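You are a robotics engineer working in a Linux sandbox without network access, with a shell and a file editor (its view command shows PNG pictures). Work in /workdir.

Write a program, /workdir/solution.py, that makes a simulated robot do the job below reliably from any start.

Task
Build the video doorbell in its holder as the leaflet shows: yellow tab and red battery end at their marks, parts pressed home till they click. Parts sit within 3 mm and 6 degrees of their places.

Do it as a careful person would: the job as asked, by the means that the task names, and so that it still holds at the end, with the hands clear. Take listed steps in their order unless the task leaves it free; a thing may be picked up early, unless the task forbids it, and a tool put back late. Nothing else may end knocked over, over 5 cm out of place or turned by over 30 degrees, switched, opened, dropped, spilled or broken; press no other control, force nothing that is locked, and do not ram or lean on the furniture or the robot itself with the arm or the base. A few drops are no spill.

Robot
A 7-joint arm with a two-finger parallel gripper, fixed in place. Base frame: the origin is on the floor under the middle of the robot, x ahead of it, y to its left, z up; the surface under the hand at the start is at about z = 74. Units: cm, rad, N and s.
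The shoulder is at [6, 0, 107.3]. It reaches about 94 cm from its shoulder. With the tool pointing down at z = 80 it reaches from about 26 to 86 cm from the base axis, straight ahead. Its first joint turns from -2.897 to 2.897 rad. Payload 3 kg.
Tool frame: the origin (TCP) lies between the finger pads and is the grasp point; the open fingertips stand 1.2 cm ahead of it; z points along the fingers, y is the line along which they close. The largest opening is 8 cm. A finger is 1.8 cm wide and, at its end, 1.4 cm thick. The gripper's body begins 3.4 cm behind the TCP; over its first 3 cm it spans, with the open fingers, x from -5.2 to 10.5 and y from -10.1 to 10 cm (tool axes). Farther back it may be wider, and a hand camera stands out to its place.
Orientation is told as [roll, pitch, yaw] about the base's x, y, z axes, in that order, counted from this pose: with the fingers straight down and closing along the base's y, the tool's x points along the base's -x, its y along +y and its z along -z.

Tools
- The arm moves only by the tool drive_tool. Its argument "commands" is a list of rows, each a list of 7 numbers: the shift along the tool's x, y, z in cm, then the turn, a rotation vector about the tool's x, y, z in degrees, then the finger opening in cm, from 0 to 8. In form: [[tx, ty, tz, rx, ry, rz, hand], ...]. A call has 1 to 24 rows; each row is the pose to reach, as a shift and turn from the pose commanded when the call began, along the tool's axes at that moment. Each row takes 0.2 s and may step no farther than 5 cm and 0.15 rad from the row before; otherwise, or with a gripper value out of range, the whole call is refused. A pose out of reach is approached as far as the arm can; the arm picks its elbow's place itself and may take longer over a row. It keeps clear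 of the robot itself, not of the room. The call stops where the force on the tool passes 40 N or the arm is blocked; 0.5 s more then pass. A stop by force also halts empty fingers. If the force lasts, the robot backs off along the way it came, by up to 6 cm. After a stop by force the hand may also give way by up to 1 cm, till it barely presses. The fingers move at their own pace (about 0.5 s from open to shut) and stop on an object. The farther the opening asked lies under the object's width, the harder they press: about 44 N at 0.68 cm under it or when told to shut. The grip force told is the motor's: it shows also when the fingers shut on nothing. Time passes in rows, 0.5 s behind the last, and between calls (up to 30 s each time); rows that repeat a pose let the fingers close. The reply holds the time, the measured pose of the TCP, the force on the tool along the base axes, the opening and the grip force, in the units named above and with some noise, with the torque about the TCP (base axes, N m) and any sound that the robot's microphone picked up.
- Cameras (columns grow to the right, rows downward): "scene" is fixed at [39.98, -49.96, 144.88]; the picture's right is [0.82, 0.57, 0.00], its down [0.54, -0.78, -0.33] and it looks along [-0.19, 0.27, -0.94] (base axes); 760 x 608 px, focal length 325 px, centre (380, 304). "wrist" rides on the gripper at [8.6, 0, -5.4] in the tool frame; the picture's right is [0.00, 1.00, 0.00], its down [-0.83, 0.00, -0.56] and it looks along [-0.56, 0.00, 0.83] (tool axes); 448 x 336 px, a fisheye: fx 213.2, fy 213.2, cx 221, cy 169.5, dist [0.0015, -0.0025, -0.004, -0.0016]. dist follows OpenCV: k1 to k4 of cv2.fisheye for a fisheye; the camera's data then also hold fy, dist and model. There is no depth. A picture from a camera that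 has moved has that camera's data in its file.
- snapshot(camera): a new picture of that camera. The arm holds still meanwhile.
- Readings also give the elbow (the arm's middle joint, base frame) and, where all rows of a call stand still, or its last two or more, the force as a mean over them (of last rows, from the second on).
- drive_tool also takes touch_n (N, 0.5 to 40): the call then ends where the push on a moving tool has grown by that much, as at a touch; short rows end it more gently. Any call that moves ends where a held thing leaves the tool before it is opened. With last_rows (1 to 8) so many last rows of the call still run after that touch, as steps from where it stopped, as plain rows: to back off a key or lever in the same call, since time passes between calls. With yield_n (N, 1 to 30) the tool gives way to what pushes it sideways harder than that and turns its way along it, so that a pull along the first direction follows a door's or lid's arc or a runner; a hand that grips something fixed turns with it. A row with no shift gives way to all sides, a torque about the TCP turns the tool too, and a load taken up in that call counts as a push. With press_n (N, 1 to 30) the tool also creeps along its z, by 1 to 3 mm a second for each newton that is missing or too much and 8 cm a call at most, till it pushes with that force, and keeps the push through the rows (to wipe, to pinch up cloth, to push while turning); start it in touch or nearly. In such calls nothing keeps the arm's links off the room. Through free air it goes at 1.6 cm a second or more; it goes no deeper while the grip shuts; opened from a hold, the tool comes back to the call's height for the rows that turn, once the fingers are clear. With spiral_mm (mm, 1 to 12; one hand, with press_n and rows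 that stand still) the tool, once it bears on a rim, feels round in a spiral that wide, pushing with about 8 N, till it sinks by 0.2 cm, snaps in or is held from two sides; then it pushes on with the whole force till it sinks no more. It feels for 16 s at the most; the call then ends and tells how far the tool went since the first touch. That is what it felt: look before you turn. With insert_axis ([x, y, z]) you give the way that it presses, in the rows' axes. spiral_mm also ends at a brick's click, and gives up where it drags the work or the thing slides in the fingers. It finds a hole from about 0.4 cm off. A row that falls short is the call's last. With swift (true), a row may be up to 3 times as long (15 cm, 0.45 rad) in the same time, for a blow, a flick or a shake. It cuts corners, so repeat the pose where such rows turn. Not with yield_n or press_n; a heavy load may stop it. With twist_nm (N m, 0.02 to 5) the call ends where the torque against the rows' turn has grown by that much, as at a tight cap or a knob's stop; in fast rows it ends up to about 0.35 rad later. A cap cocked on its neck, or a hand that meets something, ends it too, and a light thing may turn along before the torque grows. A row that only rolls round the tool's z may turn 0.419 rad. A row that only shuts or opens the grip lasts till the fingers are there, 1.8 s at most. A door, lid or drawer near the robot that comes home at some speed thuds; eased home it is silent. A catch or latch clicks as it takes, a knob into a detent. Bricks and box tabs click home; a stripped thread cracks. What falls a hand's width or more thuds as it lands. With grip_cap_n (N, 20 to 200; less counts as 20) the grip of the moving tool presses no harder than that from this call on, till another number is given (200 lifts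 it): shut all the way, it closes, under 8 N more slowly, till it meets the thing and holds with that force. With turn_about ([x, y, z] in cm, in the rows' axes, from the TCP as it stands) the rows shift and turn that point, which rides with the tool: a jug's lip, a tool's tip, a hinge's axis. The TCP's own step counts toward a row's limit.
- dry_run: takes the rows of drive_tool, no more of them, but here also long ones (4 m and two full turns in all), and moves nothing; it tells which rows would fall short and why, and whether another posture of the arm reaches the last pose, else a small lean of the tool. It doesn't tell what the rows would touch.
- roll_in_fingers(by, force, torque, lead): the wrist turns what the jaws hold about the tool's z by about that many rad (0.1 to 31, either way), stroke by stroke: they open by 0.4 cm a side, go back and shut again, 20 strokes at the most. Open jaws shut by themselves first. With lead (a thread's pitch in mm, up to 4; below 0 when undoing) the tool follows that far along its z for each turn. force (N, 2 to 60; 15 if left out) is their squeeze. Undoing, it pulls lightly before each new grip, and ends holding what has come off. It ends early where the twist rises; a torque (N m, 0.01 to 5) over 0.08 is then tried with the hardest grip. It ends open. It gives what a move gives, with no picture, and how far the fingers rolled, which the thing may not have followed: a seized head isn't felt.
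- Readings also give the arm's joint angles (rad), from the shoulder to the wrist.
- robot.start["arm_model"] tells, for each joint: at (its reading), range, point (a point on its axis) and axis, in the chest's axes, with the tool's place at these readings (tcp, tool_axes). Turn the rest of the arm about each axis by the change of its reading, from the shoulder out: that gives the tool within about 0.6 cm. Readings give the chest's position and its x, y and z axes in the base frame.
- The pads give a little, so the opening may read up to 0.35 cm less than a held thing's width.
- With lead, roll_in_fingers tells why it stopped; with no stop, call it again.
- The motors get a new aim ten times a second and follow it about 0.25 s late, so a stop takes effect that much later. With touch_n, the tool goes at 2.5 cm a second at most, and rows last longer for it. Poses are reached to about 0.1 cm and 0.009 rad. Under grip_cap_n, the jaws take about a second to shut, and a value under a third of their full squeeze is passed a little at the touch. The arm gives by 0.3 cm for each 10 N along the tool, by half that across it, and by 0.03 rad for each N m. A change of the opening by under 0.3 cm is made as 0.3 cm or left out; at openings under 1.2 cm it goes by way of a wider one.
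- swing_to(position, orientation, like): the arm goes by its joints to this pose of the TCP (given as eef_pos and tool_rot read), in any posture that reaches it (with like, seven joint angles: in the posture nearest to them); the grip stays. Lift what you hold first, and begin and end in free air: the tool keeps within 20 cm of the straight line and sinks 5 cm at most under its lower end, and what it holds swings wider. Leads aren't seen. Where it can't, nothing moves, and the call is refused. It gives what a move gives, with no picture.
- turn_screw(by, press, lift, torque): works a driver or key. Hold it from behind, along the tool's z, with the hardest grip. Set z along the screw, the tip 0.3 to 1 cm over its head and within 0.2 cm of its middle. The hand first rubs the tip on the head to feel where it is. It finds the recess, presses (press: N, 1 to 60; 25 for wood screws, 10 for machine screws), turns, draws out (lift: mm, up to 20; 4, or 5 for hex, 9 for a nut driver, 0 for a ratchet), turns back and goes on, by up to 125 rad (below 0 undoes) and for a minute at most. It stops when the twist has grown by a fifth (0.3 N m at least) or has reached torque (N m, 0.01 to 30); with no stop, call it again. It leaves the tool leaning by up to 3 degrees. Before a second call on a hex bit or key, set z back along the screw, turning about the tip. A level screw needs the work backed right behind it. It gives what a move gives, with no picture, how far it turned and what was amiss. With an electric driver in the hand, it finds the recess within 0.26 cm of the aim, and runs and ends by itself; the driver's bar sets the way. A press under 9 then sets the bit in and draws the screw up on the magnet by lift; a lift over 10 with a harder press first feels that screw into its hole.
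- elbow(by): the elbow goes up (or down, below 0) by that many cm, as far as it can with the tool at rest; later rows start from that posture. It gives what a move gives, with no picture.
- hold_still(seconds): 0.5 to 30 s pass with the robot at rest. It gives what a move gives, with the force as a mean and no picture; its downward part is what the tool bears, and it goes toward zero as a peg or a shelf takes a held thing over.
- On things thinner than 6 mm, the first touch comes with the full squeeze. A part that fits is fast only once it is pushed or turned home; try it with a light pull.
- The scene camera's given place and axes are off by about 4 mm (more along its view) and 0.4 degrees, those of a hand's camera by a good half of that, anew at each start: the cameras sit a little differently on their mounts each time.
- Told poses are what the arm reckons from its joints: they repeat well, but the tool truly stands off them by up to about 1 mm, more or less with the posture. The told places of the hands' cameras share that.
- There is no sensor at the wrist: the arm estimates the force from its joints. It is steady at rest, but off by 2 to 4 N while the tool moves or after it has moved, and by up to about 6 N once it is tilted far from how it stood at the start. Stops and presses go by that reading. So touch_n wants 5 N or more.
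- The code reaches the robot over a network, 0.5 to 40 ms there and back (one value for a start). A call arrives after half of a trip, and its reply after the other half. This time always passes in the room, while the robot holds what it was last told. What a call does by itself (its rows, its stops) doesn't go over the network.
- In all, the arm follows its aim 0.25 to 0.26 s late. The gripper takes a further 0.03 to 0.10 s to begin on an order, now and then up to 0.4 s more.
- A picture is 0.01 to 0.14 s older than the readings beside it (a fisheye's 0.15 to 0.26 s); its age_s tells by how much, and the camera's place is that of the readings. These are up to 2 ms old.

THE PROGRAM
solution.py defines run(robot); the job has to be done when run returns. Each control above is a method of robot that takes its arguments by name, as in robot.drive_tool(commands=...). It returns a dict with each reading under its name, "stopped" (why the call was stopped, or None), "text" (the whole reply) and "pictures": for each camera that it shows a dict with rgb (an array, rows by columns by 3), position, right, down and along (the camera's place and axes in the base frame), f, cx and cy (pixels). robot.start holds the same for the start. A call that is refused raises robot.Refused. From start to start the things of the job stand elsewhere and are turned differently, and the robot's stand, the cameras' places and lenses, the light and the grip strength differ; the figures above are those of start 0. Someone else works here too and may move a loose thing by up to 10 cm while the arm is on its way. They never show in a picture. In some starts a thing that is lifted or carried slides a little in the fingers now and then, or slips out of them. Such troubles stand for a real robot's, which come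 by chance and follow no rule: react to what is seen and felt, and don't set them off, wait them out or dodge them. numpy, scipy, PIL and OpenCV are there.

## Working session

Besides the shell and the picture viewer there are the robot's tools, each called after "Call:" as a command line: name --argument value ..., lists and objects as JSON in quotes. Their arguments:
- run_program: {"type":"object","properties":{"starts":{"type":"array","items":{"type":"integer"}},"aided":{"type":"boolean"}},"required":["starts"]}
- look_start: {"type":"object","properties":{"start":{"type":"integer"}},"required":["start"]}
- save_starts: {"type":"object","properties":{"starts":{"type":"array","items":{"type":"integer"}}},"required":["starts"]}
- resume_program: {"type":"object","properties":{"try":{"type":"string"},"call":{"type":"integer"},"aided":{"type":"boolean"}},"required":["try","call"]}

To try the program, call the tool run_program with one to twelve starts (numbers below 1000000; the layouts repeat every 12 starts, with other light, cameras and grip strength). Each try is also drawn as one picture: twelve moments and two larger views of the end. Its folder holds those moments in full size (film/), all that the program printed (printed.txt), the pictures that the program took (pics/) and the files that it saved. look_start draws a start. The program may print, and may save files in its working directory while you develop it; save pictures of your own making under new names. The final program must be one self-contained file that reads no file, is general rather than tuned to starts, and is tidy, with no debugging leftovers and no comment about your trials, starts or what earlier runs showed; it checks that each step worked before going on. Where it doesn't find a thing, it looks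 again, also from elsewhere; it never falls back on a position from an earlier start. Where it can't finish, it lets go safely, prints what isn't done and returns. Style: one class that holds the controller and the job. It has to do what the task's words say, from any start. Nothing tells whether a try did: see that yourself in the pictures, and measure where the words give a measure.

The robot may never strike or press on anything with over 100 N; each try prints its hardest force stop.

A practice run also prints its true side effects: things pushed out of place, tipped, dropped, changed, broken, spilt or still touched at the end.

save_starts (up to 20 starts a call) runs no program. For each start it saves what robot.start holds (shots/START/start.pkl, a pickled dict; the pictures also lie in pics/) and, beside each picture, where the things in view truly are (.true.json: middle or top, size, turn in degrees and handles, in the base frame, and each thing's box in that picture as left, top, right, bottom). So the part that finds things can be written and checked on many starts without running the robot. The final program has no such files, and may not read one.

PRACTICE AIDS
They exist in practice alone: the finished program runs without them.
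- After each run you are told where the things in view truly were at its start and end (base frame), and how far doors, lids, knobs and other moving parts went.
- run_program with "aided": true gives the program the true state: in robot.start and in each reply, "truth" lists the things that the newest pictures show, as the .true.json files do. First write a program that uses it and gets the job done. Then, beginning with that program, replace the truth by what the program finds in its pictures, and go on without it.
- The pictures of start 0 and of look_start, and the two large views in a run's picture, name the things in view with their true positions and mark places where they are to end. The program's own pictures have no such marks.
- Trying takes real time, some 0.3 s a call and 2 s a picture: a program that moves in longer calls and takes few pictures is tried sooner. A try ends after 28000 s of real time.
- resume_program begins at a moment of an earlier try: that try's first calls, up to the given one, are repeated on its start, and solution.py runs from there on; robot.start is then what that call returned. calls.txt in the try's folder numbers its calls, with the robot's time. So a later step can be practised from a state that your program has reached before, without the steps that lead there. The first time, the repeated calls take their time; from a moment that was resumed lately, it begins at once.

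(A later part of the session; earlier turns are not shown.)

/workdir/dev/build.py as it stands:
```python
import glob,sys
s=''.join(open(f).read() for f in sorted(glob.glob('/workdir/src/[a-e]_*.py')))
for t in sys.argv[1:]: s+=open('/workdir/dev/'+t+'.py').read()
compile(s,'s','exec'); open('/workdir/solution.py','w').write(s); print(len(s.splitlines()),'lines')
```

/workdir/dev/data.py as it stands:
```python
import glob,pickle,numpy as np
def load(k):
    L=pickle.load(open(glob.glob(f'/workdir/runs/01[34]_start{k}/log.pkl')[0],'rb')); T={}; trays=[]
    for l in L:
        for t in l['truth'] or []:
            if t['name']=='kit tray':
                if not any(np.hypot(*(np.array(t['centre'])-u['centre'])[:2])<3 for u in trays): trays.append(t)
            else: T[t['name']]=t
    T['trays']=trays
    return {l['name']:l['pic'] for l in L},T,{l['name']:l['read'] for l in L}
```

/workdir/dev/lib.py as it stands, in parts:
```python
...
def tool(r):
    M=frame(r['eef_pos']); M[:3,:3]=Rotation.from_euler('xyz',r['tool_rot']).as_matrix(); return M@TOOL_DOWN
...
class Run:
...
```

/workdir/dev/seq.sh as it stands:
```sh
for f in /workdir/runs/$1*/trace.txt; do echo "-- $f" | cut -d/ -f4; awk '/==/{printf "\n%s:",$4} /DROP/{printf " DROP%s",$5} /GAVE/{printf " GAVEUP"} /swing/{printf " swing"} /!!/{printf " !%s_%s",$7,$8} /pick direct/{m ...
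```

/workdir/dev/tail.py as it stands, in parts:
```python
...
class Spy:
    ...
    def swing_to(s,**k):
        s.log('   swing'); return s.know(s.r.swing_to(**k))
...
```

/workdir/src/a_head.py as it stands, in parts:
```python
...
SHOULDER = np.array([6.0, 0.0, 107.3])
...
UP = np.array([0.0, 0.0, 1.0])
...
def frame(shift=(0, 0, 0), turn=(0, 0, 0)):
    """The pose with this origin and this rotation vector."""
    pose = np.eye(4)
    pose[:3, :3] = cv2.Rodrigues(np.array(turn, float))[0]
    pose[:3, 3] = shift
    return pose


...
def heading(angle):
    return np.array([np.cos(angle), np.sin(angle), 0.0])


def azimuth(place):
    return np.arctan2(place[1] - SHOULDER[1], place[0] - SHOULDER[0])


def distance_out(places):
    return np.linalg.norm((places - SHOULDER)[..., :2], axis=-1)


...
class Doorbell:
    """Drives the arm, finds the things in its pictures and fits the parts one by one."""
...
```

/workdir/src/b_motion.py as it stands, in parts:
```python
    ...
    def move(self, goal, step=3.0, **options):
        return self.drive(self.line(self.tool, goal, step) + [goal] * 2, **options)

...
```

```bash
cd /workdir/dev; sed -i 's/t,\$(NF-9)/t,$(NF-8)/' seq.sh; bash seq.sh 034
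```

```text
034_start11

bezel: <0=0> DROP103 <90=90> n43/16@-0.1 <180=180> n131/86@3.3 <0=0> D0
bezel: <0=0> DROP103 <0=0> D0 !did_not <0=0> D0
bezel: <0=0> DROP103 <90=90> n43/16@0.1 <0=0> D0
bezel: <0=0> DROP103 <0=0> D0
bezel: <0=0> DROP103 <0=0> D0
034_start3

bezel: <0=0> DROP103 <0=0> D0
bezel: <0=0> swing swing swing swing swing swing swing swing swing swing GAVEUP swing
034_start4

bezel: <0=0> DROP103 <0=0> D0
bezel: <0=0> DROP103 <90=90> n45/16@0.1 <0=0> D0
bezel: <0=0> DROP103 <0=0> D0
bezel: <0=0> DROP103 <0=0> D0
bezel: <0=0> DROP103 <0=0> D0
034_start6

bezel: <0=0> DROP103 <0=0> D0
bezel: <0=0> DROP103 <0=0> D0
bezel: <0=0> DROP103 <0=0> D0
bezel: <0=0> DROP103 <90=90> n44/20@0.1 <0=0> D0
bezel: <0=0> DROP103 <0=0> D0
```

```bash
cd /workdir/dev; export OMP_NUM_THREADS=1 OPENBLAS_NUM_THREADS=1; cat > u37.py <<'E'
from lib import *
R=Run('034_start3')
for n,tag,rows,o,r in R.calls:
    if 66<=n<=96: print(n,tag,rows,np.round(r['eef_pos']),'out %.0f'%distance_out(np.array(r['eef_pos'])),np.round(r['tool_rot'],1),np.round(r['joint angles'],1),np.round(r['elbow']),[str(v)[:75] for a,v in r.items() if a.startswith('out of')])
E
python u37.py | tail -14; sed -n '86,96p' ../runs/034_start3/calls.txt | cut -c1-100; python - <<'E'
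import pickle,glob
s=pickle.load(open(sorted(glob.glob('/workdir/shots/*/start.pkl'))[0],'rb'))
m=s['arm_model']
for j in (m['joints'] if 'joints' in m else m): print(j if not isinstance(j,dict) else j['range'],end=' ')
E
```

```text
79 release 4 [30. 37. 76.] out 44 [-0.  -0.   1.4] [ 1.3  0.4 -0.2  2.5  0.4  0.2 -0.7] [ 13.  19. 133.] []
80 release 4 [30. 37. 78.] out 44 [ 0.  -0.   1.4] [ 1.3  0.4 -0.3  2.6  0.4  0.3 -0.7] [ 12.  18. 134.] []
81 release 4 [30. 37. 81.] out 44 [ 0.  -0.   1.4] [ 1.4  0.3 -0.3  2.6  0.3  0.3 -0.6] [ 12.  16. 135.] []
82 inspect 7 [26. 42. 84.] out 47 [-0.  0.  1.] [ 1.6  0.2 -0.4  2.5  0.2  0.4 -0. ] [  9.  14. 136.] []
84 inspect 6 [36. 36. 84.] out 46 [0. 0. 1.] [ 1.4  0.2 -0.5  2.5  0.3  0.4 -0.3] [ 12.  14. 136.] []
86 pick 6 [29. 35. 82.] out 42 [ 0.  -0.3  1. ] [ 0.7  0.3  0.5  2.7  1.  -0.2 -0.9] [ 15.  13. 136.] []
88 pick 4 [29. 36. 78.] out 43 [ 0.  -0.3  0.9] [ 0.7  0.5  0.5  2.6  1.  -0.3 -0.8] [ 19.  16. 132.] []
89 pick 7 [30. 37. 76.] out 44 [-0.  -0.3  0.9] [ 0.7  0.6  0.5  2.6  0.9 -0.4 -0.8] [ 21.  17. 130.] []
90 pick 7 [30. 37. 76.] out 44 [-0.  -0.3  0.9] [ 0.7  0.6  0.5  2.6  0.9 -0.4 -0.8] [ 21.  17. 130.] []
92 pick 5 [30. 37. 81.] out 44 [-0.  -0.3  0.9] [ 1.   0.3  0.2  2.6  1.1 -0.2 -0.8] [ 14.  16. 135.] []
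93  24 [30. 37. 84.] out 44 [-0.9  0.6  2. ] [ 2.2  0.9 -0.6  2.2  2.1 -0.6 -2.6] [ -7.  27. 121.] ["row 18 (row 18: the arm would meet the robot's body; short by 0.2 cm and 0."]
94  10 [30. 37. 88.] out 44 [-0.3  0.2  2.2] [ 1.4  0.4 -0.2  2.2  2.6 -0.6 -3.6] [ 10.  19. 134.] ['row 6 (row 6: joint 6, 7 at its end (1 is at the shoulder); short by 1.2 cm']
95 put_down 10 [31. 35. 86.] out 44 [-0.2  0.1  2.3] [ 0.6  0.4  0.5  2.2  2.4 -0.6 -3.7] [ 19.  15. 133.] ['row 4 (row 4: joint 6, 7 at its end (1 is at the shoulder); short by 1.4 cm']
96 put_down 5 [31. 35. 86.] out 43 [-0.2  0.1  2.3] [ 0.6  0.4  0.5  2.2  2.4 -0.6 -3.7] [ 19.  15. 133.] ['row 1 (row 1: joint 6, 7 at its end (1 is at the shoulder); short by 2.5 cm']
86 146.9 s drive_tool
87 146.9 s snapshot
88 152.1 s drive_tool
89 154.0 s drive_tool
90 156.1 s drive_tool
91 156.1 s snapshot
92 157.6 s drive_tool
93 161.9 s drive_tool
94 163.6 s drive_tool
95 165.3 s drive_tool
96 166.0 s drive_tool
at range point axis slides tcp tool_axes 
```

```bash
cd /workdir/dev; cat > sw.py <<'E'

def run(robot):
    d=Doorbell(robot); d.hand=0.; here=d.tool[:3,3].copy(); angle=azimuth(here); print(np.round(robot.start['joint angles'],1))
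    for out,z in ((48,107.3),(60,107.3),(60,120),(48,125),(55,95)):
        for yaw in (0,1.57,-1.2):
            try:
                r=robot.swing_to(position=[*(SHOULDER+out*heading(angle))[:2],z],orientation=[0,0,angle+yaw],like=[angle,0,0,2.2,0,1,-yaw])
                print('OK',out,z,yaw,np.round(r['joint angles'],1)); return
            except robot.Refused as e: print('no',out,z,yaw,end='; ')
    for k in range(3):
        ok=d.move(frame(8*UP+4*heading(angle))@d.tool); print(ok,np.round(d.reading['joint angles'],1))
        try:
            r=robot.swing_to(position=[*(SHOULDER+48*heading(angle))[:2],107.3],orientation=[0,0,angle],like=[angle,0,0,2.2,0,1,0]); print('OK',np.round(r['joint angles'],1)); return
        except robot.Refused as e: print('no')
E
python build.py sw
```

```text
1404 lines
```

Call:
resume_program --try "034_start3" --call 96 --aided true

```text
start 3: the program ran to its end; ended at 168 s after 21 calls; force stops 0; side effects: bell bezel is still touched; picture: runs/035_start3/film.png
truly, at the start (base frame, cm): doorbell board middle [19.9, 70.0, 76.0], turned -141.0 degrees; speaker middle [38.7, 76.5, 74.8], turned 131.0 degrees; light ring middle [68.2, 20.6, 76.0], turned -154.0 degrees; lens seal middle [43.3, 35.9, 74.8], turned 38.0 degrees; doorbell module middle [37.2, 41.5, 75.0], turned 138.0 degrees; battery middle [55.9, 60.8, 74.8], turned -66.0 degrees; bell button middle [34.0, 44.7, 74.9], turned -133.0 degrees; doorbell cover middle [68.5, 32.5, 76.0], turned -68.0 degrees; lens bezel middle [17.3, 40.0, 74.5], turned -162.0 degrees; kit tray middle [65.8, 29.9, 74.8], turned -65.0 degrees
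truly, at the end (base frame, cm): doorbell board middle [19.9, 70.0, 76.0], turned -141.0 degrees; speaker middle [38.7, 76.5, 74.8], turned 131.0 degrees; lens seal middle [43.3, 35.9, 74.8], turned 38.0 degrees; doorbell module middle [37.2, 41.5, 75.0], turned 138.0 degrees; battery middle [55.9, 60.8, 74.8], turned -66.0 degrees; bell button middle [34.0, 44.7, 74.9], turned -133.0 degrees; doorbell cover middle [68.5, 32.5, 76.0], turned -68.0 degrees; lens bezel middle [31.7, 35.9, 85.9], turned -103.0 degrees; doorbell shell middle [44.4, 48.6, 75.4], turned -45.0 degrees; kit tray middle [27.1, 66.0, 74.8], turned -45.0 degrees; kit tray middle [65.8, 29.9, 74.8], turned -65.0 degrees
[ 0.6  0.4  0.6  2.2  2.4 -0.6 -3.7]
no 48 107.3 0; no 48 107.3 1.57; no 48 107.3 -1.2; no 60 107.3 0; no 60 107.3 1.57; no 60 107.3 -1.2; no 60 120 0; no 60 120 1.57; no 60 120 -1.2; no 48 125 0; no 48 125 1.57; no 48 125 -1.2; no 55 95 0; no 55 95 1.57; no 55 95 -1.2; False [ 0.6  0.4  0.6  2.2  2.4 -0.6 -3.7]
no
False [ 0.6  0.4  0.6  2.2  2.4 -0.6 -3.7]
no
False [ 0.6  0.4  0.6  2.2  2.4 -0.6 -3.7]
no
```

```bash
cd /workdir; ls; ls dev src; wc -l src/*.py
```

```text
dev
pics
runs
shots
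solution.py
src
start0
v
dev:
awk.py
base.py
build.py
c1.py
data.py
drop.py
e1.py
e2.py
e3.py
e4.py
e5.py
e6.py
ed.py
fits.pkl
flip.py
geo.py
he1.pkl
lib.py
m1.py
m2.py
meas.py
near.py
q1.py
q10.py
q2.py
q3.py
q4.py
q5.py
q6.py
q7.py
q8.py
q9.py
rv.py
seq.sh
sm.py
solution_028.py
src_024
src_028
st.py
stress.py
sw.py
t1.py
t2.py
t3.py
t4.py
t5.py
t6.py
t7.py
tail.py
top.py
tr.sh
turn.py
u1.py
u10.py
u11.py
u12.py
u13.py
u14.py
u15.py
u16.py
u17.py
u18.py
u19.py
u2.py
u20.py
u21.py
u22.py
u23.py
u24.py
u25.py
u26.py
u3.py
u30.py
u31.py
u32.py
u33.py
u34.py
u35.py
u36.py
u37.py
u38.py
u39.py
u4.py
u5.py
u6.py
u7.py
u8.py
u9.py
unw.py
up.py

src:
a_head.py
b_motion.py
c_vision.py
d_search.py
e_job.py
  309 src/a_head.py
  163 src/b_motion.py
  477 src/c_vision.py
  169 src/d_search.py
  272 src/e_job.py
 1390 total
```

```bash
cd /workdir/src; cat a_head.py b_motion.py
```

```text
"""Builds the video doorbell in its holder, guided by the wrist camera and by touch.

Units are cm, rad and N.  A pose is a 4 x 4 matrix in the base frame.  The frame of a
thing has its origin in the middle of its underside, with z up; in the finished doorbell
all frames are parallel, and x points from the lens to the button.
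"""
import re
from contextlib import suppress
from itertools import product
from types import SimpleNamespace as Record

import cv2
import numpy as np
from scipy.spatial.transform import Rotation

TABLE_Z = 74.0
TRAY_FLOOR, TRAY_RIM = 0.8, 1.7
SHOULDER = np.array([6.0, 0.0, 107.3])
UPPER_ARM, FOREARM, FOREARM_KINK = 32.7, 39.3, 0.215
NEAREST, FARTHEST = 23.0, 92.0                  # the level distances from the shoulder at which a part can be taken
BERTH = 33.0                                    # how far the hand keeps from the shoulder to travel or look
WORK_RADIUS = 60.0                              # how far from the holder a part may lie
SIDEWAYS = 50.0                                 # how far the hand may look from either side of the holder
FINGERTIP = 1.2                                 # ahead of the TCP
CARRY_HEIGHT = 5.4                              # over the table, clear of all that lies on it
HOVER = 6.5                                     # how far before a grasp the hand takes its last look
STIFFNESS = 23.0                                # of the arm, N per cm
BENDING = 0.16                                  # how far a downward push bends the arm outward, per cm of its give
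UP = np.array([0.0, 0.0, 1.0])
TOOL_DOWN = np.diag([-1.0, 1.0, -1.0, 1.0])     # the tool's axes at roll = pitch = yaw = 0

# Colours as (log G, log R/G, log B/G) relative to the lit table: name, middle and spread.
TRAY_TONE = (-0.2, 0.57, 0.1)
COLOURS = [
    ("ground", (-0.08, 0.0, 0.0), (0.2, 0.03, 0.04)),
    ("ground", (-0.7, -0.02, 0.02), (0.3, 0.035, 0.04)),
    ("tray", TRAY_TONE, (0.22, 0.06, 0.04)),
    ("tray", (-0.9, 0.57, 0.11), (0.4, 0.1, 0.06)),
    ("blend", (-0.1, 0.27, 0.09), (0.3, 0.12, 0.06)),
    ("dark", (-1.1, -0.07, 0.17), (0.4, 0.07, 0.06)),
    ("dark", (-1.5, 0.2, 0.18), (0.35, 0.13, 0.04)),
    ("pale", (0.3, -0.07, 0.16), (0.3, 0.04, 0.045)),
    ("green", (-0.45, -0.44, -0.15), (0.25, 0.17, 0.1)),
    ("blue", (-0.25, -0.3, 0.6), (0.3, 0.2, 0.12)),
    ("teal", (-0.15, -0.4, 0.22), (0.35, 0.1, 0.05)),
    ("red", (-0.72, 0.95, 0.09), (0.22, 0.12, 0.09)),
    ("yellow", (0.05, 0.16, -0.24), (0.2, 0.05, 0.08)),
    ("yellow", (-0.2, 0.08, -0.65), (0.4, 0.08, 0.22)),
]
HUES, MEANS, SPREADS = (np.array(column) for column in zip(*COLOURS))
# How much a pixel of some colour speaks for a surface; colours not named count as -1, a blend as 0.
SURFACES = {
    "nothing": dict.fromkeys(HUES, 0),
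    "vague": dict.fromkeys(HUES, 0),            # not even its border can be relied on
    "unknown": dict.fromkeys(HUES, 0),
    "around": {"ground": 0, "tray": 0, "red": -0.3},
    "shade": {"ground": 0.5, "tray": 0.5, "red": 0, "dark": -0.3},
    "mirror": {"pale": 0.3, "ground": 0, "tray": 0, "red": 0, "dark": -0.2},    # pale where it faces up
    "tray": {"tray": 1, "red": 0.7, "dark": 0, "pale": 0, "green": 0, "blue": 0, "teal": 0},
    "dark": {"dark": 1, "green": 0, "pale": -0.5},
    "glass": {"dark": 1, "teal": 0.7, "green": 0.3, "pale": 0},
    "pale": {"pale": 1, "dark": -0.5},
    "green": {"green": 1, "dark": 0, "yellow": 0, "teal": 0, "pale": -0.1},
    "blue": {"blue": 1, "pale": 0, "teal": 0},
    "teal": {"teal": 1, "dark": 0, "pale": 0},
    "bore": {"teal": 0.7, "dark": 0.3, "ground": 0, "tray": 0, "red": 0, "green": 0, "pale": 0},
    "red": {"red": 1, "tray": -0.2},
    "yellow": {"yellow": 2, "green": -0.5},
    "print": {"pale": 1, "dark": 0.3, "green": 0.3, "blue": 0.3, "teal": 0.3},
}
LABELS = list(SURFACES)
VAGUE, AROUND, MIRROR, SOLID = (LABELS.index(name) for name in ("vague", "around", "mirror", "tray"))
VOTES = np.float32([[{"blend": 0, **votes}.get(hue, -1) for votes in SURFACES.values()] for hue in HUES])


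def frame(shift=(0, 0, 0), turn=(0, 0, 0)):
    """The pose with this origin and this rotation vector."""
    pose = np.eye(4)
    pose[:3, :3] = cv2.Rodrigues(np.array(turn, float))[0]
    pose[:3, 3] = shift
    return pose


def carry(pose, points):
    """Points given in a frame, told in the frame's parent."""
    return np.asarray(points) @ pose[:3, :3].T + pose[:3, 3]


def unit(vectors):
    return vectors / np.maximum(np.linalg.norm(vectors, axis=-1, keepdims=True), 1e-9)


def wrap(angle):
    return (angle + np.pi) % (2 * np.pi) - np.pi


def heading(angle):
    return np.array([np.cos(angle), np.sin(angle), 0.0])


def azimuth(place):
    return np.arctan2(place[1] - SHOULDER[1], place[0] - SHOULDER[0])


def distance_out(places):
    return np.linalg.norm((places - SHOULDER)[..., :2], axis=-1)


def tilt(pose):
    """The angle between a frame's z and the vertical."""
    return np.arccos(np.clip(pose[2, 2], -1, 1))


def tool_pose(place, yaw, lean=(0, 0, 0)):
    """The tool pointing down, turned about the vertical and then leant by a level rotation vector."""
    return frame(place, lean) @ frame(turn=yaw * UP) @ TOOL_DOWN


def lattice(*ranges, step):
    """Points that fill a box."""
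    ticks = [np.linspace(low, high, int(np.ceil((high - low) / step)) + 1) for low, high in ranges]
    return np.stack(np.meshgrid(*ticks), axis=-1).reshape(-1, 3)


def block(half, heights, side, top=None, at=(0, 0), corner=0.05, hole=None):
    """An upright prism on a circle or a rounded rectangle.

    `hole` is (wall thickness, height of its floor).
    """
    if np.isscalar(half):
        half, corner = (half, half), half
    core = (np.array(half) - corner) * [[1, 1], [-1, 1], [-1, -1], [1, -1]]
    step = max(0.25, max(half) / 20)
    points, normals = [], []
    for k in range(4):
        start, end = core[k], core[(k + 1) % 4]
        arc = np.linspace(0, np.pi / 2, int(np.ceil(corner * np.pi / 2 / step)), endpoint=False)
        line = np.linspace(start, end, int(np.ceil(np.linalg.norm(end - start) / step)), endpoint=False)
        angles = k * np.pi / 2 + np.r_[arc, np.full(len(line), np.pi / 2)]
        normals.append(np.c_[np.cos(angles), np.sin(angles)])
        points.append(np.r_[np.tile(start, (len(arc), 1)), line] + corner * normals[-1] + at)
    points, normals = np.vstack(points), np.vstack(normals)
    if hole:
        wall, floor = hole
        hole = block(np.subtract(half, wall), (floor, heights[1]), side, top, at, max(corner - wall, 0.05))
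    return Record(rims=np.array([np.c_[points, np.full(len(points), z)] for z in heights]),
                  normals=np.c_[normals, np.zeros(len(normals))], half=np.array(half), corner=corner,
                  at=np.array(at), heights=heights, hole=hole,
                  side=LABELS.index(side), top=LABELS.index(top or side))


# The things as blocks, from the bottom up.
SHAPES = {
    "holder": [
        block((9.1, 4.01), (0, 0.83), "unknown", "pale", corner=0.2),
        block((7.54, 3.25), (0.88, 1.58), "unknown", "yellow", corner=1.99),
        block((6.94, 2.65), (1.58, 1.63), "glass", corner=1.4),
        block(0.15, (2.03, 2.04), "yellow", at=(-2.5, 1.4)),
        block(0.15, (2.03, 2.04), "yellow", at=(2.7, 1.4))],
    "tray": [
        block((11.6, 9.1), (-0.01, TRAY_FLOOR), "tray"),
        block((12.5, 10), (0, TRAY_RIM), "tray", hole=(0.9, TRAY_FLOOR))],
    "leaflet foot": [
        block((25, 5.5), (-0.02, -0.01), "around", at=(0, 4)),
        block((21, 4.7), (-0.01, 0), "print", at=(0, 4.8)),
        block((27, 1), (0, 0.01), "vague", at=(0, 10))],
    "leaflet": [
        block((21.1, 15.5), (-17, 0), "print", at=(0, 15))],
    "shell": [
        block((6.6, 2.3), (1.5, 2.1), "unknown", corner=1.0, hole=(0.35, 1.5))],
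    "snag": [
        block((0.9, 0.7), (-0.5, 0), "unknown")],
    "board": [
        block((6.09, 1.91), (0, 0.18), "green", corner=0.73),
        block((0.81, 0.44), (0.18, 0.19), "red", at=(-0.6, 1.3)),
        block(1.59, (0.2, 0.58), "dark", at=(-4.2, 0)),
        block(1.3, (0.58, 0.59), "vague", at=(-4.2, 0)),
        block((1.73, 1.9), (0.2, 0.63), "vague", at=(-0.6, 0), hole=(0.18, 0.2)),
        block((0.8, 1.47), (0.2, 0.75), "vague", at=(1.9, -0.33), hole=(0.18, 0.2)),
        block(0.45, (0.2, 1.32), "pale", at=(4.2, 0))],
    "module": [
        block(0.75, (-0.04, -0.03), "vague"),
        block(1.22, (-0.02, -0.01), "dark"),
        block(1.27, (0, 0.88), "green", "dark"),
        block((0.15, 0.31), (0.72, 0.89), "yellow", at=(-1.16, -0.44), corner=0.1),
        block((0.69, 1.06), (0.9, 1.92), "dark", corner=0.69),
        block(0.46, (1.92, 1.93), "glass", at=(0, 0.39))],
    "battery": [
        block((1.43, 1.17), (0, 1.67), "blue", at=(0, -0.42)),
        block((1.43, 0.42), (0, 1.67), "red", at=(0, 1.17))],
    "speaker": [
        block((0.54, 1.11), (0, 1.58), "mirror", "pale"),
        block((0.38, 0.92), (1.62, 1.63), "dark", corner=0.38)],
    "button": [
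        block(0.58, (-0.02, -0.01), "vague"),
        block(1.02, (0, 1.89), "mirror", "pale")],
    "light ring": [
        block(1.16, (-0.02, -0.01), "bore"),
        block(1.45, (0, 2.02), "teal"),
        block(1.24, (2.02, 2.43), "teal"),
        block(1.12, (2.43, 2.44), "bore")],
    "seal": [
        block(1.3, (-0.02, -0.01), "shade"),
        block(1.58, (0, 1.63), "dark", hole=(0.22, 0))],
    "cover": [
        block((6.55, 2.25), (-0.02, -0.01), "unknown", corner=0.96),
        block((6.79, 2.49), (0, 2.39), "mirror", "pale", corner=1.2),
        block(1.92, (2.42, 2.43), "dark", at=(-4.2, 0)),
        block(1.38, (2.42, 2.43), "unknown", at=(-4.2, 0)),
        block(1.36, (2.36, 2.37), "unknown", at=(4.2, 0))],
    "bezel": [
        block(1.66, (0.35, 1.08), "dark", "glass")],
}
# The colour by which a thing is spotted, and the turn after which it looks the same (0 if round).
LOOKS = {
    "holder": ("yellow", np.pi), "tray": ("tray", np.pi), "board": ("green", 2 * np.pi),
    "module": ("dark", 2 * np.pi), "battery": ("blue", 2 * np.pi), "speaker": ("dark", np.pi),
    "button": ("pale", 0), "light ring": ("teal", 0), "seal": ("dark", 0),
    "cover": ("pale", 2 * np.pi), "bezel": ("dark", 0),
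}

# The ways in which a part may lie, as rotation vectors.
POSTURES = np.pi * np.array([(0, 0, 0), (0.15, 0, 0), (0.5, 0, 0), (1, 0, 0), (0.7, 0, 0),
                             (0, 0.5, 0), (-0.5, 0, 0), (0, -0.5, 0)])
POSTURE_COUNTS = {"board": 1, "seal": 3, "cover": 4, "button": 5, "light ring": 5, "bezel": 5, "speaker": 6}
# Of two end faces alike in shape, the one with a pattern: 0 for the underside, 1 for the top.
PATTERNED = {"battery": 1, "button": 0}
PLAUSIBLE, CONVINCING = 0.9, 1.35               # scores of a fit to the pictures
LEAFLET_SLOPE = np.radians(60)
# The turns that bring the fingers' line of closing along each axis of a part.
X, Y, Z = frame(turn=(0, 0, -np.pi / 2)), np.eye(4), frame(turn=(np.pi / 2, 0, 0))


def grip(across, width, at, depth, leeway=0.0):
    """A hold on a part: the closing direction (None for any), the width met, a point between the pads
    that the fingertips pass by `depth`, and how far that point may shift along the gripped faces."""
    return Record(across=across, width=width, at=np.array(at, float), depth=depth, leeway=leeway)


def endwise(height):
    """A hold on a toppled part by its top and its underside."""
    return grip(Z, height, (0, 0, height / 2), 0.3)


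def fitting(seat, rim, lodged, clicks, *grips):
    """How a part goes in: its seat in the holder's frame, the height at which it lands if it misses the
    way in, and the height under which it has found it. Only the first grip leaves room for the fingers."""
    return Record(seat=np.array(seat, float), rim=rim, lodged=lodged, clicks=clicks, grips=grips)


# The parts in the leaflet's order.
PARTS = {
    "board": fitting((0, 0, 1.5), 2.1, 2.0, False, grip(Y, 3.6, (-0.6, 0, 0.5), 0.25, 1.3),
                     grip(None, 0.8, (4.2, 0, 1.0), 0.4), grip(None, 3.1, (-4.2, 0, 0.4), 0.1)),
    "module": fitting((-4.2, 0, 1.7), 2.1, 1.95, True, grip(X, 1.35, (0, 0, 1.65), 0.3, 0.3),
                      grip(Y, 2.1, (0, 0, 1.65), 0.3), grip(None, 2.5, (0, 0, 0.6), 0.35), endwise(1.92)),
    "battery": fitting((-0.58, 0.02, 1.7), 2.2, 1.98, True, grip(Y, 3.15, (0, 0, 1.35), 0.55, 0.9),
                       grip(X, 2.85, (0, 0, 1.35), 0.55, 1.0), endwise(1.67)),
    "speaker": fitting((1.92, -0.3, 1.7), 2.3, 1.98, False, grip(Y, 2.2, (0.2, 0, 1.3), 0.5),
                       grip(X, 1.1, (0, 0, 1.3), 0.5, 0.7), endwise(1.6)),
    "button": fitting((4.2, 0, 2.4), 2.85, 2.68, True, grip(None, 2.05, (0, 0, 1.5), 0.7), endwise(1.9)),
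    "light ring": fitting((4.2, 0, 1.7), 4.3, 1.95, False, grip(None, 2.8, (0, 0, 1.6), 0.4), endwise(2.43)),
    "seal": fitting((-4.2, 0, 2.1), 3.6, 3.0, False, grip(None, 0.35, (0, 1.4, 1.35), 0.3), endwise(1.63)),
    "cover": fitting((0, 0, 1.7), 4.3, 1.98, True, grip(Y, 4.95, (0, 0, 2.0), 1.0, 4.5),
                     grip(Y, 4.95, (0, 0, 0.8), 0.5, 5.0), grip(Z, 2.39, (0, 1.7, 1.2), 0.3, 3.0)),
    "bezel": fitting((-4.2, 0, 3.85), 4.2, 4.08, True, grip(None, 3.25, (0, 0, 0.87), 0.25),
                     grip(None, 3.25, (0, 0, 0.45), 0.2), endwise(1.08)),
}
# How a grasp may depart from a grip: the widest range of each departure and its cost per unit.
DEPARTURES = {
    "turn": (np.pi, 0), "pitch": (np.pi, 0), "twist": (0.6, 3), "roll": (0.25, 4), "along": (1, 0.7),
    "aside": (0.5, 2), "off": (0.35, 1), "shallower": (0.9, 1.2), "wider": (0.35, 0.5),
}
RANGES, COSTS = np.array(list(DEPARTURES.values())).T

# A finger's sections along the tool: z, half width along x, inner and outer y from the pad.
FINGER = [(1.25, 0.95, -0.05, 1.45), (-0.9, 1.0, -0.05, 1.6), (-2.2, 1.1, 1.0, 3.0), (-3.6, 1.2, 0.3, 3.0)]
FINGER_POINTS = np.vstack([lattice((-0.9, 0.9), (0, 1.4), (0, FINGERTIP), step=0.62),
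                           lattice((-1, 1), (0.5, 2.6), (-2.4, -1.4), step=1.1)])
# The hand, the camera, the box opposite it and the flange.
BODY_POINTS = np.vstack([lattice((-2.6, 2.6), (-10.1, 10.1), (-3.4, -3.4), step=1.8),
                         *(block((2.8, 10.1), (-9.5, -6.5), "pale", corner=1).rims[:, ::3]),
                         lattice((6.6, 10.6), (-2, 2), (-8.4, -4.4), step=2),
                         lattice((-5.3, -5.3), (-2.5, 2.5), (-9, -5), step=1.7),
                         lattice((9.5, 9.5), (-2, 2), (-16, -12), step=2),
                         *(block(5, (-18, -12), "pale").rims[:, ::8])])


class Doorbell:
    """Drives the arm, finds the things in its pictures and fits the parts one by one."""

    def __init__(self, robot):
        self.robot = robot
        self.reading = robot.start
        self.tool = self.measured()             # the pose last commanded
        self.hand = 8.0                         # the opening last commanded
        self.clicked = False
        self.random = np.random.default_rng(0)
        self.cast = None                        # the table's hue in this light
        self.mount = None                       # the wrist camera's pose on the tool
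        self.poses = {}
        self.upward = {}                        # where the z of a part should point after it was set down
        self.trays = []
        self.snags = []                         # unseen things that a fingertip met
        self.loose = list(PARTS)
        self.held = None
        self.work_views = []                    # the holder as it looked before the present part
        self.tries = 0                          # to pick a part, since the fingers last held one
        self.setback = None                     # what ended the last attempt

    # ------------------------------------------------------------------ moving

    def measured(self):
        turn = Rotation.from_euler("xyz", self.reading["tool_rot"]).as_rotvec()
        return frame(self.reading["eef_pos"], turn) @ TOOL_DOWN

    @staticmethod
    def yaw_and_lean(pose):
        """The inverse of tool_pose, with the yaw that the last joint reaches without passing its stop."""
        axis = np.cross(-UP, pose[:3, 2])
        lean = unit(axis) * np.arctan2(np.linalg.norm(axis), -pose[2, 2])
        level = frame(turn=-lean) @ pose @ TOOL_DOWN
        middle = azimuth(pose[:3, 3]) + np.pi / 4
        return middle + wrap(np.arctan2(level[1, 0], level[0, 0]) - middle), lean

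    def line(self, start, end, step):
        """Poses from one to another, at most `step` cm and one row's turn apart."""
        (yaw0, lean0), (yaw1, lean1) = self.yaw_and_lean(start), self.yaw_and_lean(end)
        shift, turn = end[:3, 3] - start[:3, 3], abs(yaw1 - yaw0) + np.linalg.norm(lean1 - lean0)
        count = int(np.ceil(max(1, np.linalg.norm(shift) / step, turn / 0.14)))
        return [tool_pose(start[:3, 3] + t * shift, yaw0 + t * (yaw1 - yaw0), lean0 + t * (lean1 - lean0))
                for t in np.arange(1, count + 1) / count]

    def drive(self, poses, **options):
        """Runs through poses and tells whether the last was reached. Raises if a held part is lost."""
        for first in range(0, len(poses), 24):
            rows = np.linalg.inv(self.tool) @ poses[first:first + 24]
            turns = Rotation.from_matrix(rows[:, :3, :3]).as_rotvec(degrees=True)
            self.reading = self.robot.drive_tool(
                commands=np.c_[rows[:, :3, 3], turns, np.full(len(rows), self.hand)].tolist(), **options)
            self.tool = self.tool @ rows[-1]
            for sound in re.findall("snap|click|pop", str(self.reading.get("heard"))):
                self.clicked = sound != "pop"
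            stopped = bool(self.reading["stopped"]) or any(key.startswith("out of reach") for key in self.reading)
            if stopped:
                break
        error = np.linalg.inv(self.tool) @ self.measured()
        share = 1.0 if stopped or np.linalg.norm(error[:3, 3]) > 0.12 else 0.5
        self.tool = self.tool @ frame(share * error[:3, 3], share * Rotation.from_matrix(error[:3, :3]).as_rotvec())
        if self.held and self.reading["opening"] < 0.4 * self.held.width:
            name, self.held = self.held.name, None
            self.poses[name] = frame((*self.tool[:2, 3], TABLE_Z))
            raise RuntimeError(f"the {name} slipped out of the fingers")
        return not stopped

    def move(self, goal, step=3.0, **options):
        return self.drive(self.line(self.tool, goal, step) + [goal] * 2, **options)

    def stay(self, rows, **options):
        return self.drive([self.tool] * rows, **options)

    def rise(self, distance, step=2.0):
        self.move(frame(distance * UP) @ self.tool, step)

    def feel(self, goal, step, force, slack):
        """Goes toward a pose till it touches something, and tells whether it came within `slack`.

        The arm's sense of force errs now and then, so an earlier touch has to repeat.
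        """
        for last in (False, True):
            self.move(goal, step, touch_n=force)
            lack = (goal - self.measured())[:3, 3]
            if last or np.linalg.norm(lack) < slack:
                return np.linalg.norm(lack) < slack
            self.move(frame(-0.5 * unit(lack)) @ self.tool)

    def travel(self, goal):
        """Goes to a pose over the things on the table, around the arm's own base and clear of the leaflet."""
        def outside(pose):
            return frame(max(0, BERTH - distance_out(pose[:3, 3])) * heading(azimuth(pose[:3, 3]))) @ pose

        inward = -heading(azimuth(self.poses.get("holder", goal)[:3, 3]))
        room = min(1.0, self.clearance([self.tool]), self.clearance([goal])) - 0.1
        step, routes = 3.0 if self.held else 4.6, []
        straight = [self.tool, *self.line(self.tool, goal, step)]
        for detour in (0, 4, 8, 14):
            aside = frame(detour * (inward + 0.3 * UP))
            marks = [self.tool, *(outside(aside @ pose) for pose in straight), goal]
            routes.append([pose for start, end in zip(marks, marks[1:]) for pose in self.line(start, end, step + 0.2)])
            if self.clearance(routes[-1]) >= room:
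                break
        if not self.drive(max(routes, key=self.clearance) + [goal]):
            self.unwind()
            raise RuntimeError("the arm was stopped on its way")

    def unwind(self):
        """Raises the hand upright, and swings an arm whose elbow or wrist has strayed back to its usual posture."""
        self.move(tool_pose(self.tool[:3, 3] + 8 * UP, self.yaw_and_lean(self.tool)[0]))
        if max(abs(self.reading["joint angles"][joint]) for joint in (2, 4)) > 1.2:
            angle = azimuth(self.tool[:3, 3])
            self.reading = self.robot.swing_to(position=(SHOULDER + 48 * heading(angle)).tolist(),
                                               orientation=[0, 0, angle], like=[angle, 0, 0, 2.2, 0, 1, 0])
            self.tool = self.measured()

    # ------------------------------------------------------------------ room for the hand

    @staticmethod
    def distance(shape, points):
        """How far points, given in a shape's frame, are from it; below 0 inside."""
        def outline(part):
            off = np.abs(points[..., :2] - part.at) - part.half + part.corner
            return np.linalg.norm(np.maximum(off, 0), axis=-1) + np.minimum(off.max(-1), 0) - part.corner

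        distances = []
        for part in shape:
            across = np.maximum(outline(part), -outline(part.hole)) if part.hole else outline(part)
            above = np.maximum(part.heights[0] - points[..., 2], points[..., 2] - part.heights[1])
            distances.append(np.hypot(np.maximum(across, 0), np.maximum(above, 0))
                             + np.minimum(np.maximum(across, above), 0))
        return np.min(distances, axis=0)

    def room_at(self, points, far=2.0):
        """The distance from each point to the nearest thing on the table, up to `far`."""
        things = [*self.poses.items(), *product(["tray"], self.trays), *product(["snag"], self.snags)]
        room = np.full(points.shape[:-1], far)
        for name, pose in things:
            corners = carry(pose, self.corners(name))
            near = points[..., 2] < corners[:, 2].max() + far
            near[near] = ((points[near] > corners.min(0) - far) & (points[near] < corners.max(0) + far)).all(1)
            room[near] = np.minimum(room[near], self.distance(SHAPES[name], carry(np.linalg.inv(pose), points[near])))
        return room

    def rooms(self, poses, openings):
        """The room that the hand and what it holds have in each pose; the body counts as larger."""
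        poses = np.array(poses)
        own = [BODY_POINTS, FINGER_POINTS, FINGER_POINTS * [1, -1, 1]]
        if self.held:
            own.append(carry(self.held.pose, self.corners(self.held.name)[::5]))
        sides = np.concatenate([np.full(len(points), side) for points, side in zip(own, (0, 0.5, -0.5, 0))])
        own = np.vstack(own) + np.multiply.outer(np.multiply.outer(openings, sides), (0, 1, 0))
        points = own @ poses[:, :3, :3].transpose(0, 2, 1) + poses[:, None, :3, 3]
        room = np.minimum(self.room_at(points), points[..., 2] - TABLE_Z + 0.1)
        room[:, :len(BODY_POINTS)] -= 0.4
        return room.min(1)

    def clearance(self, poses, opening=None):
        return self.rooms(poses, self.reading["opening"] if opening is None else opening).min()

    @staticmethod
    def corners(name):
        return np.vstack([part.rims.reshape(-1, 3) for part in SHAPES[name]])

    @staticmethod
    def wrist(pose):
        """The place where the forearm ends."""
        flange = carry(pose, (0, 0, -21))
        outward = flange - SHOULDER
        return flange - 8.8 * unit(outward - pose[:3, 2] * (outward @ pose[:3, 2]))

    def strain(self, pose):
        """0 for a pose that the arm takes with ease, 1 and more for one that it cannot take.

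        The arm may be too short or too tightly folded, its last joint may meet a stop, or its wrist may
        flip over, as it does when the tool leans aside while it points along the forearm.
        """
        reach, pointing = self.wrist(pose) - SHOULDER, pose[:3, 2]
        stretch, side = np.linalg.norm(reach), unit(np.cross(UP, reach))
        forearm = np.arccos(min(1, (stretch ** 2 + FOREARM ** 2 - UPPER_ARM ** 2) / (2 * stretch * FOREARM)))
        bend = np.arctan2(pointing @ np.cross(side, reach), pointing @ reach) - forearm - FOREARM_KINK
        least_bend = min(4 * abs(pointing @ side) - 0.5, 0.3 * abs(pointing @ side))
        twist = abs(self.yaw_and_lean(pose)[0] - azimuth(pose[:3, 3]) - np.pi / 4)
        return max(0, (stretch - 69.5) / 1.7, (22 - stretch) / 3, (twist - 2.3) / 0.4, 1 + (least_bend - bend) / 0.15)
```

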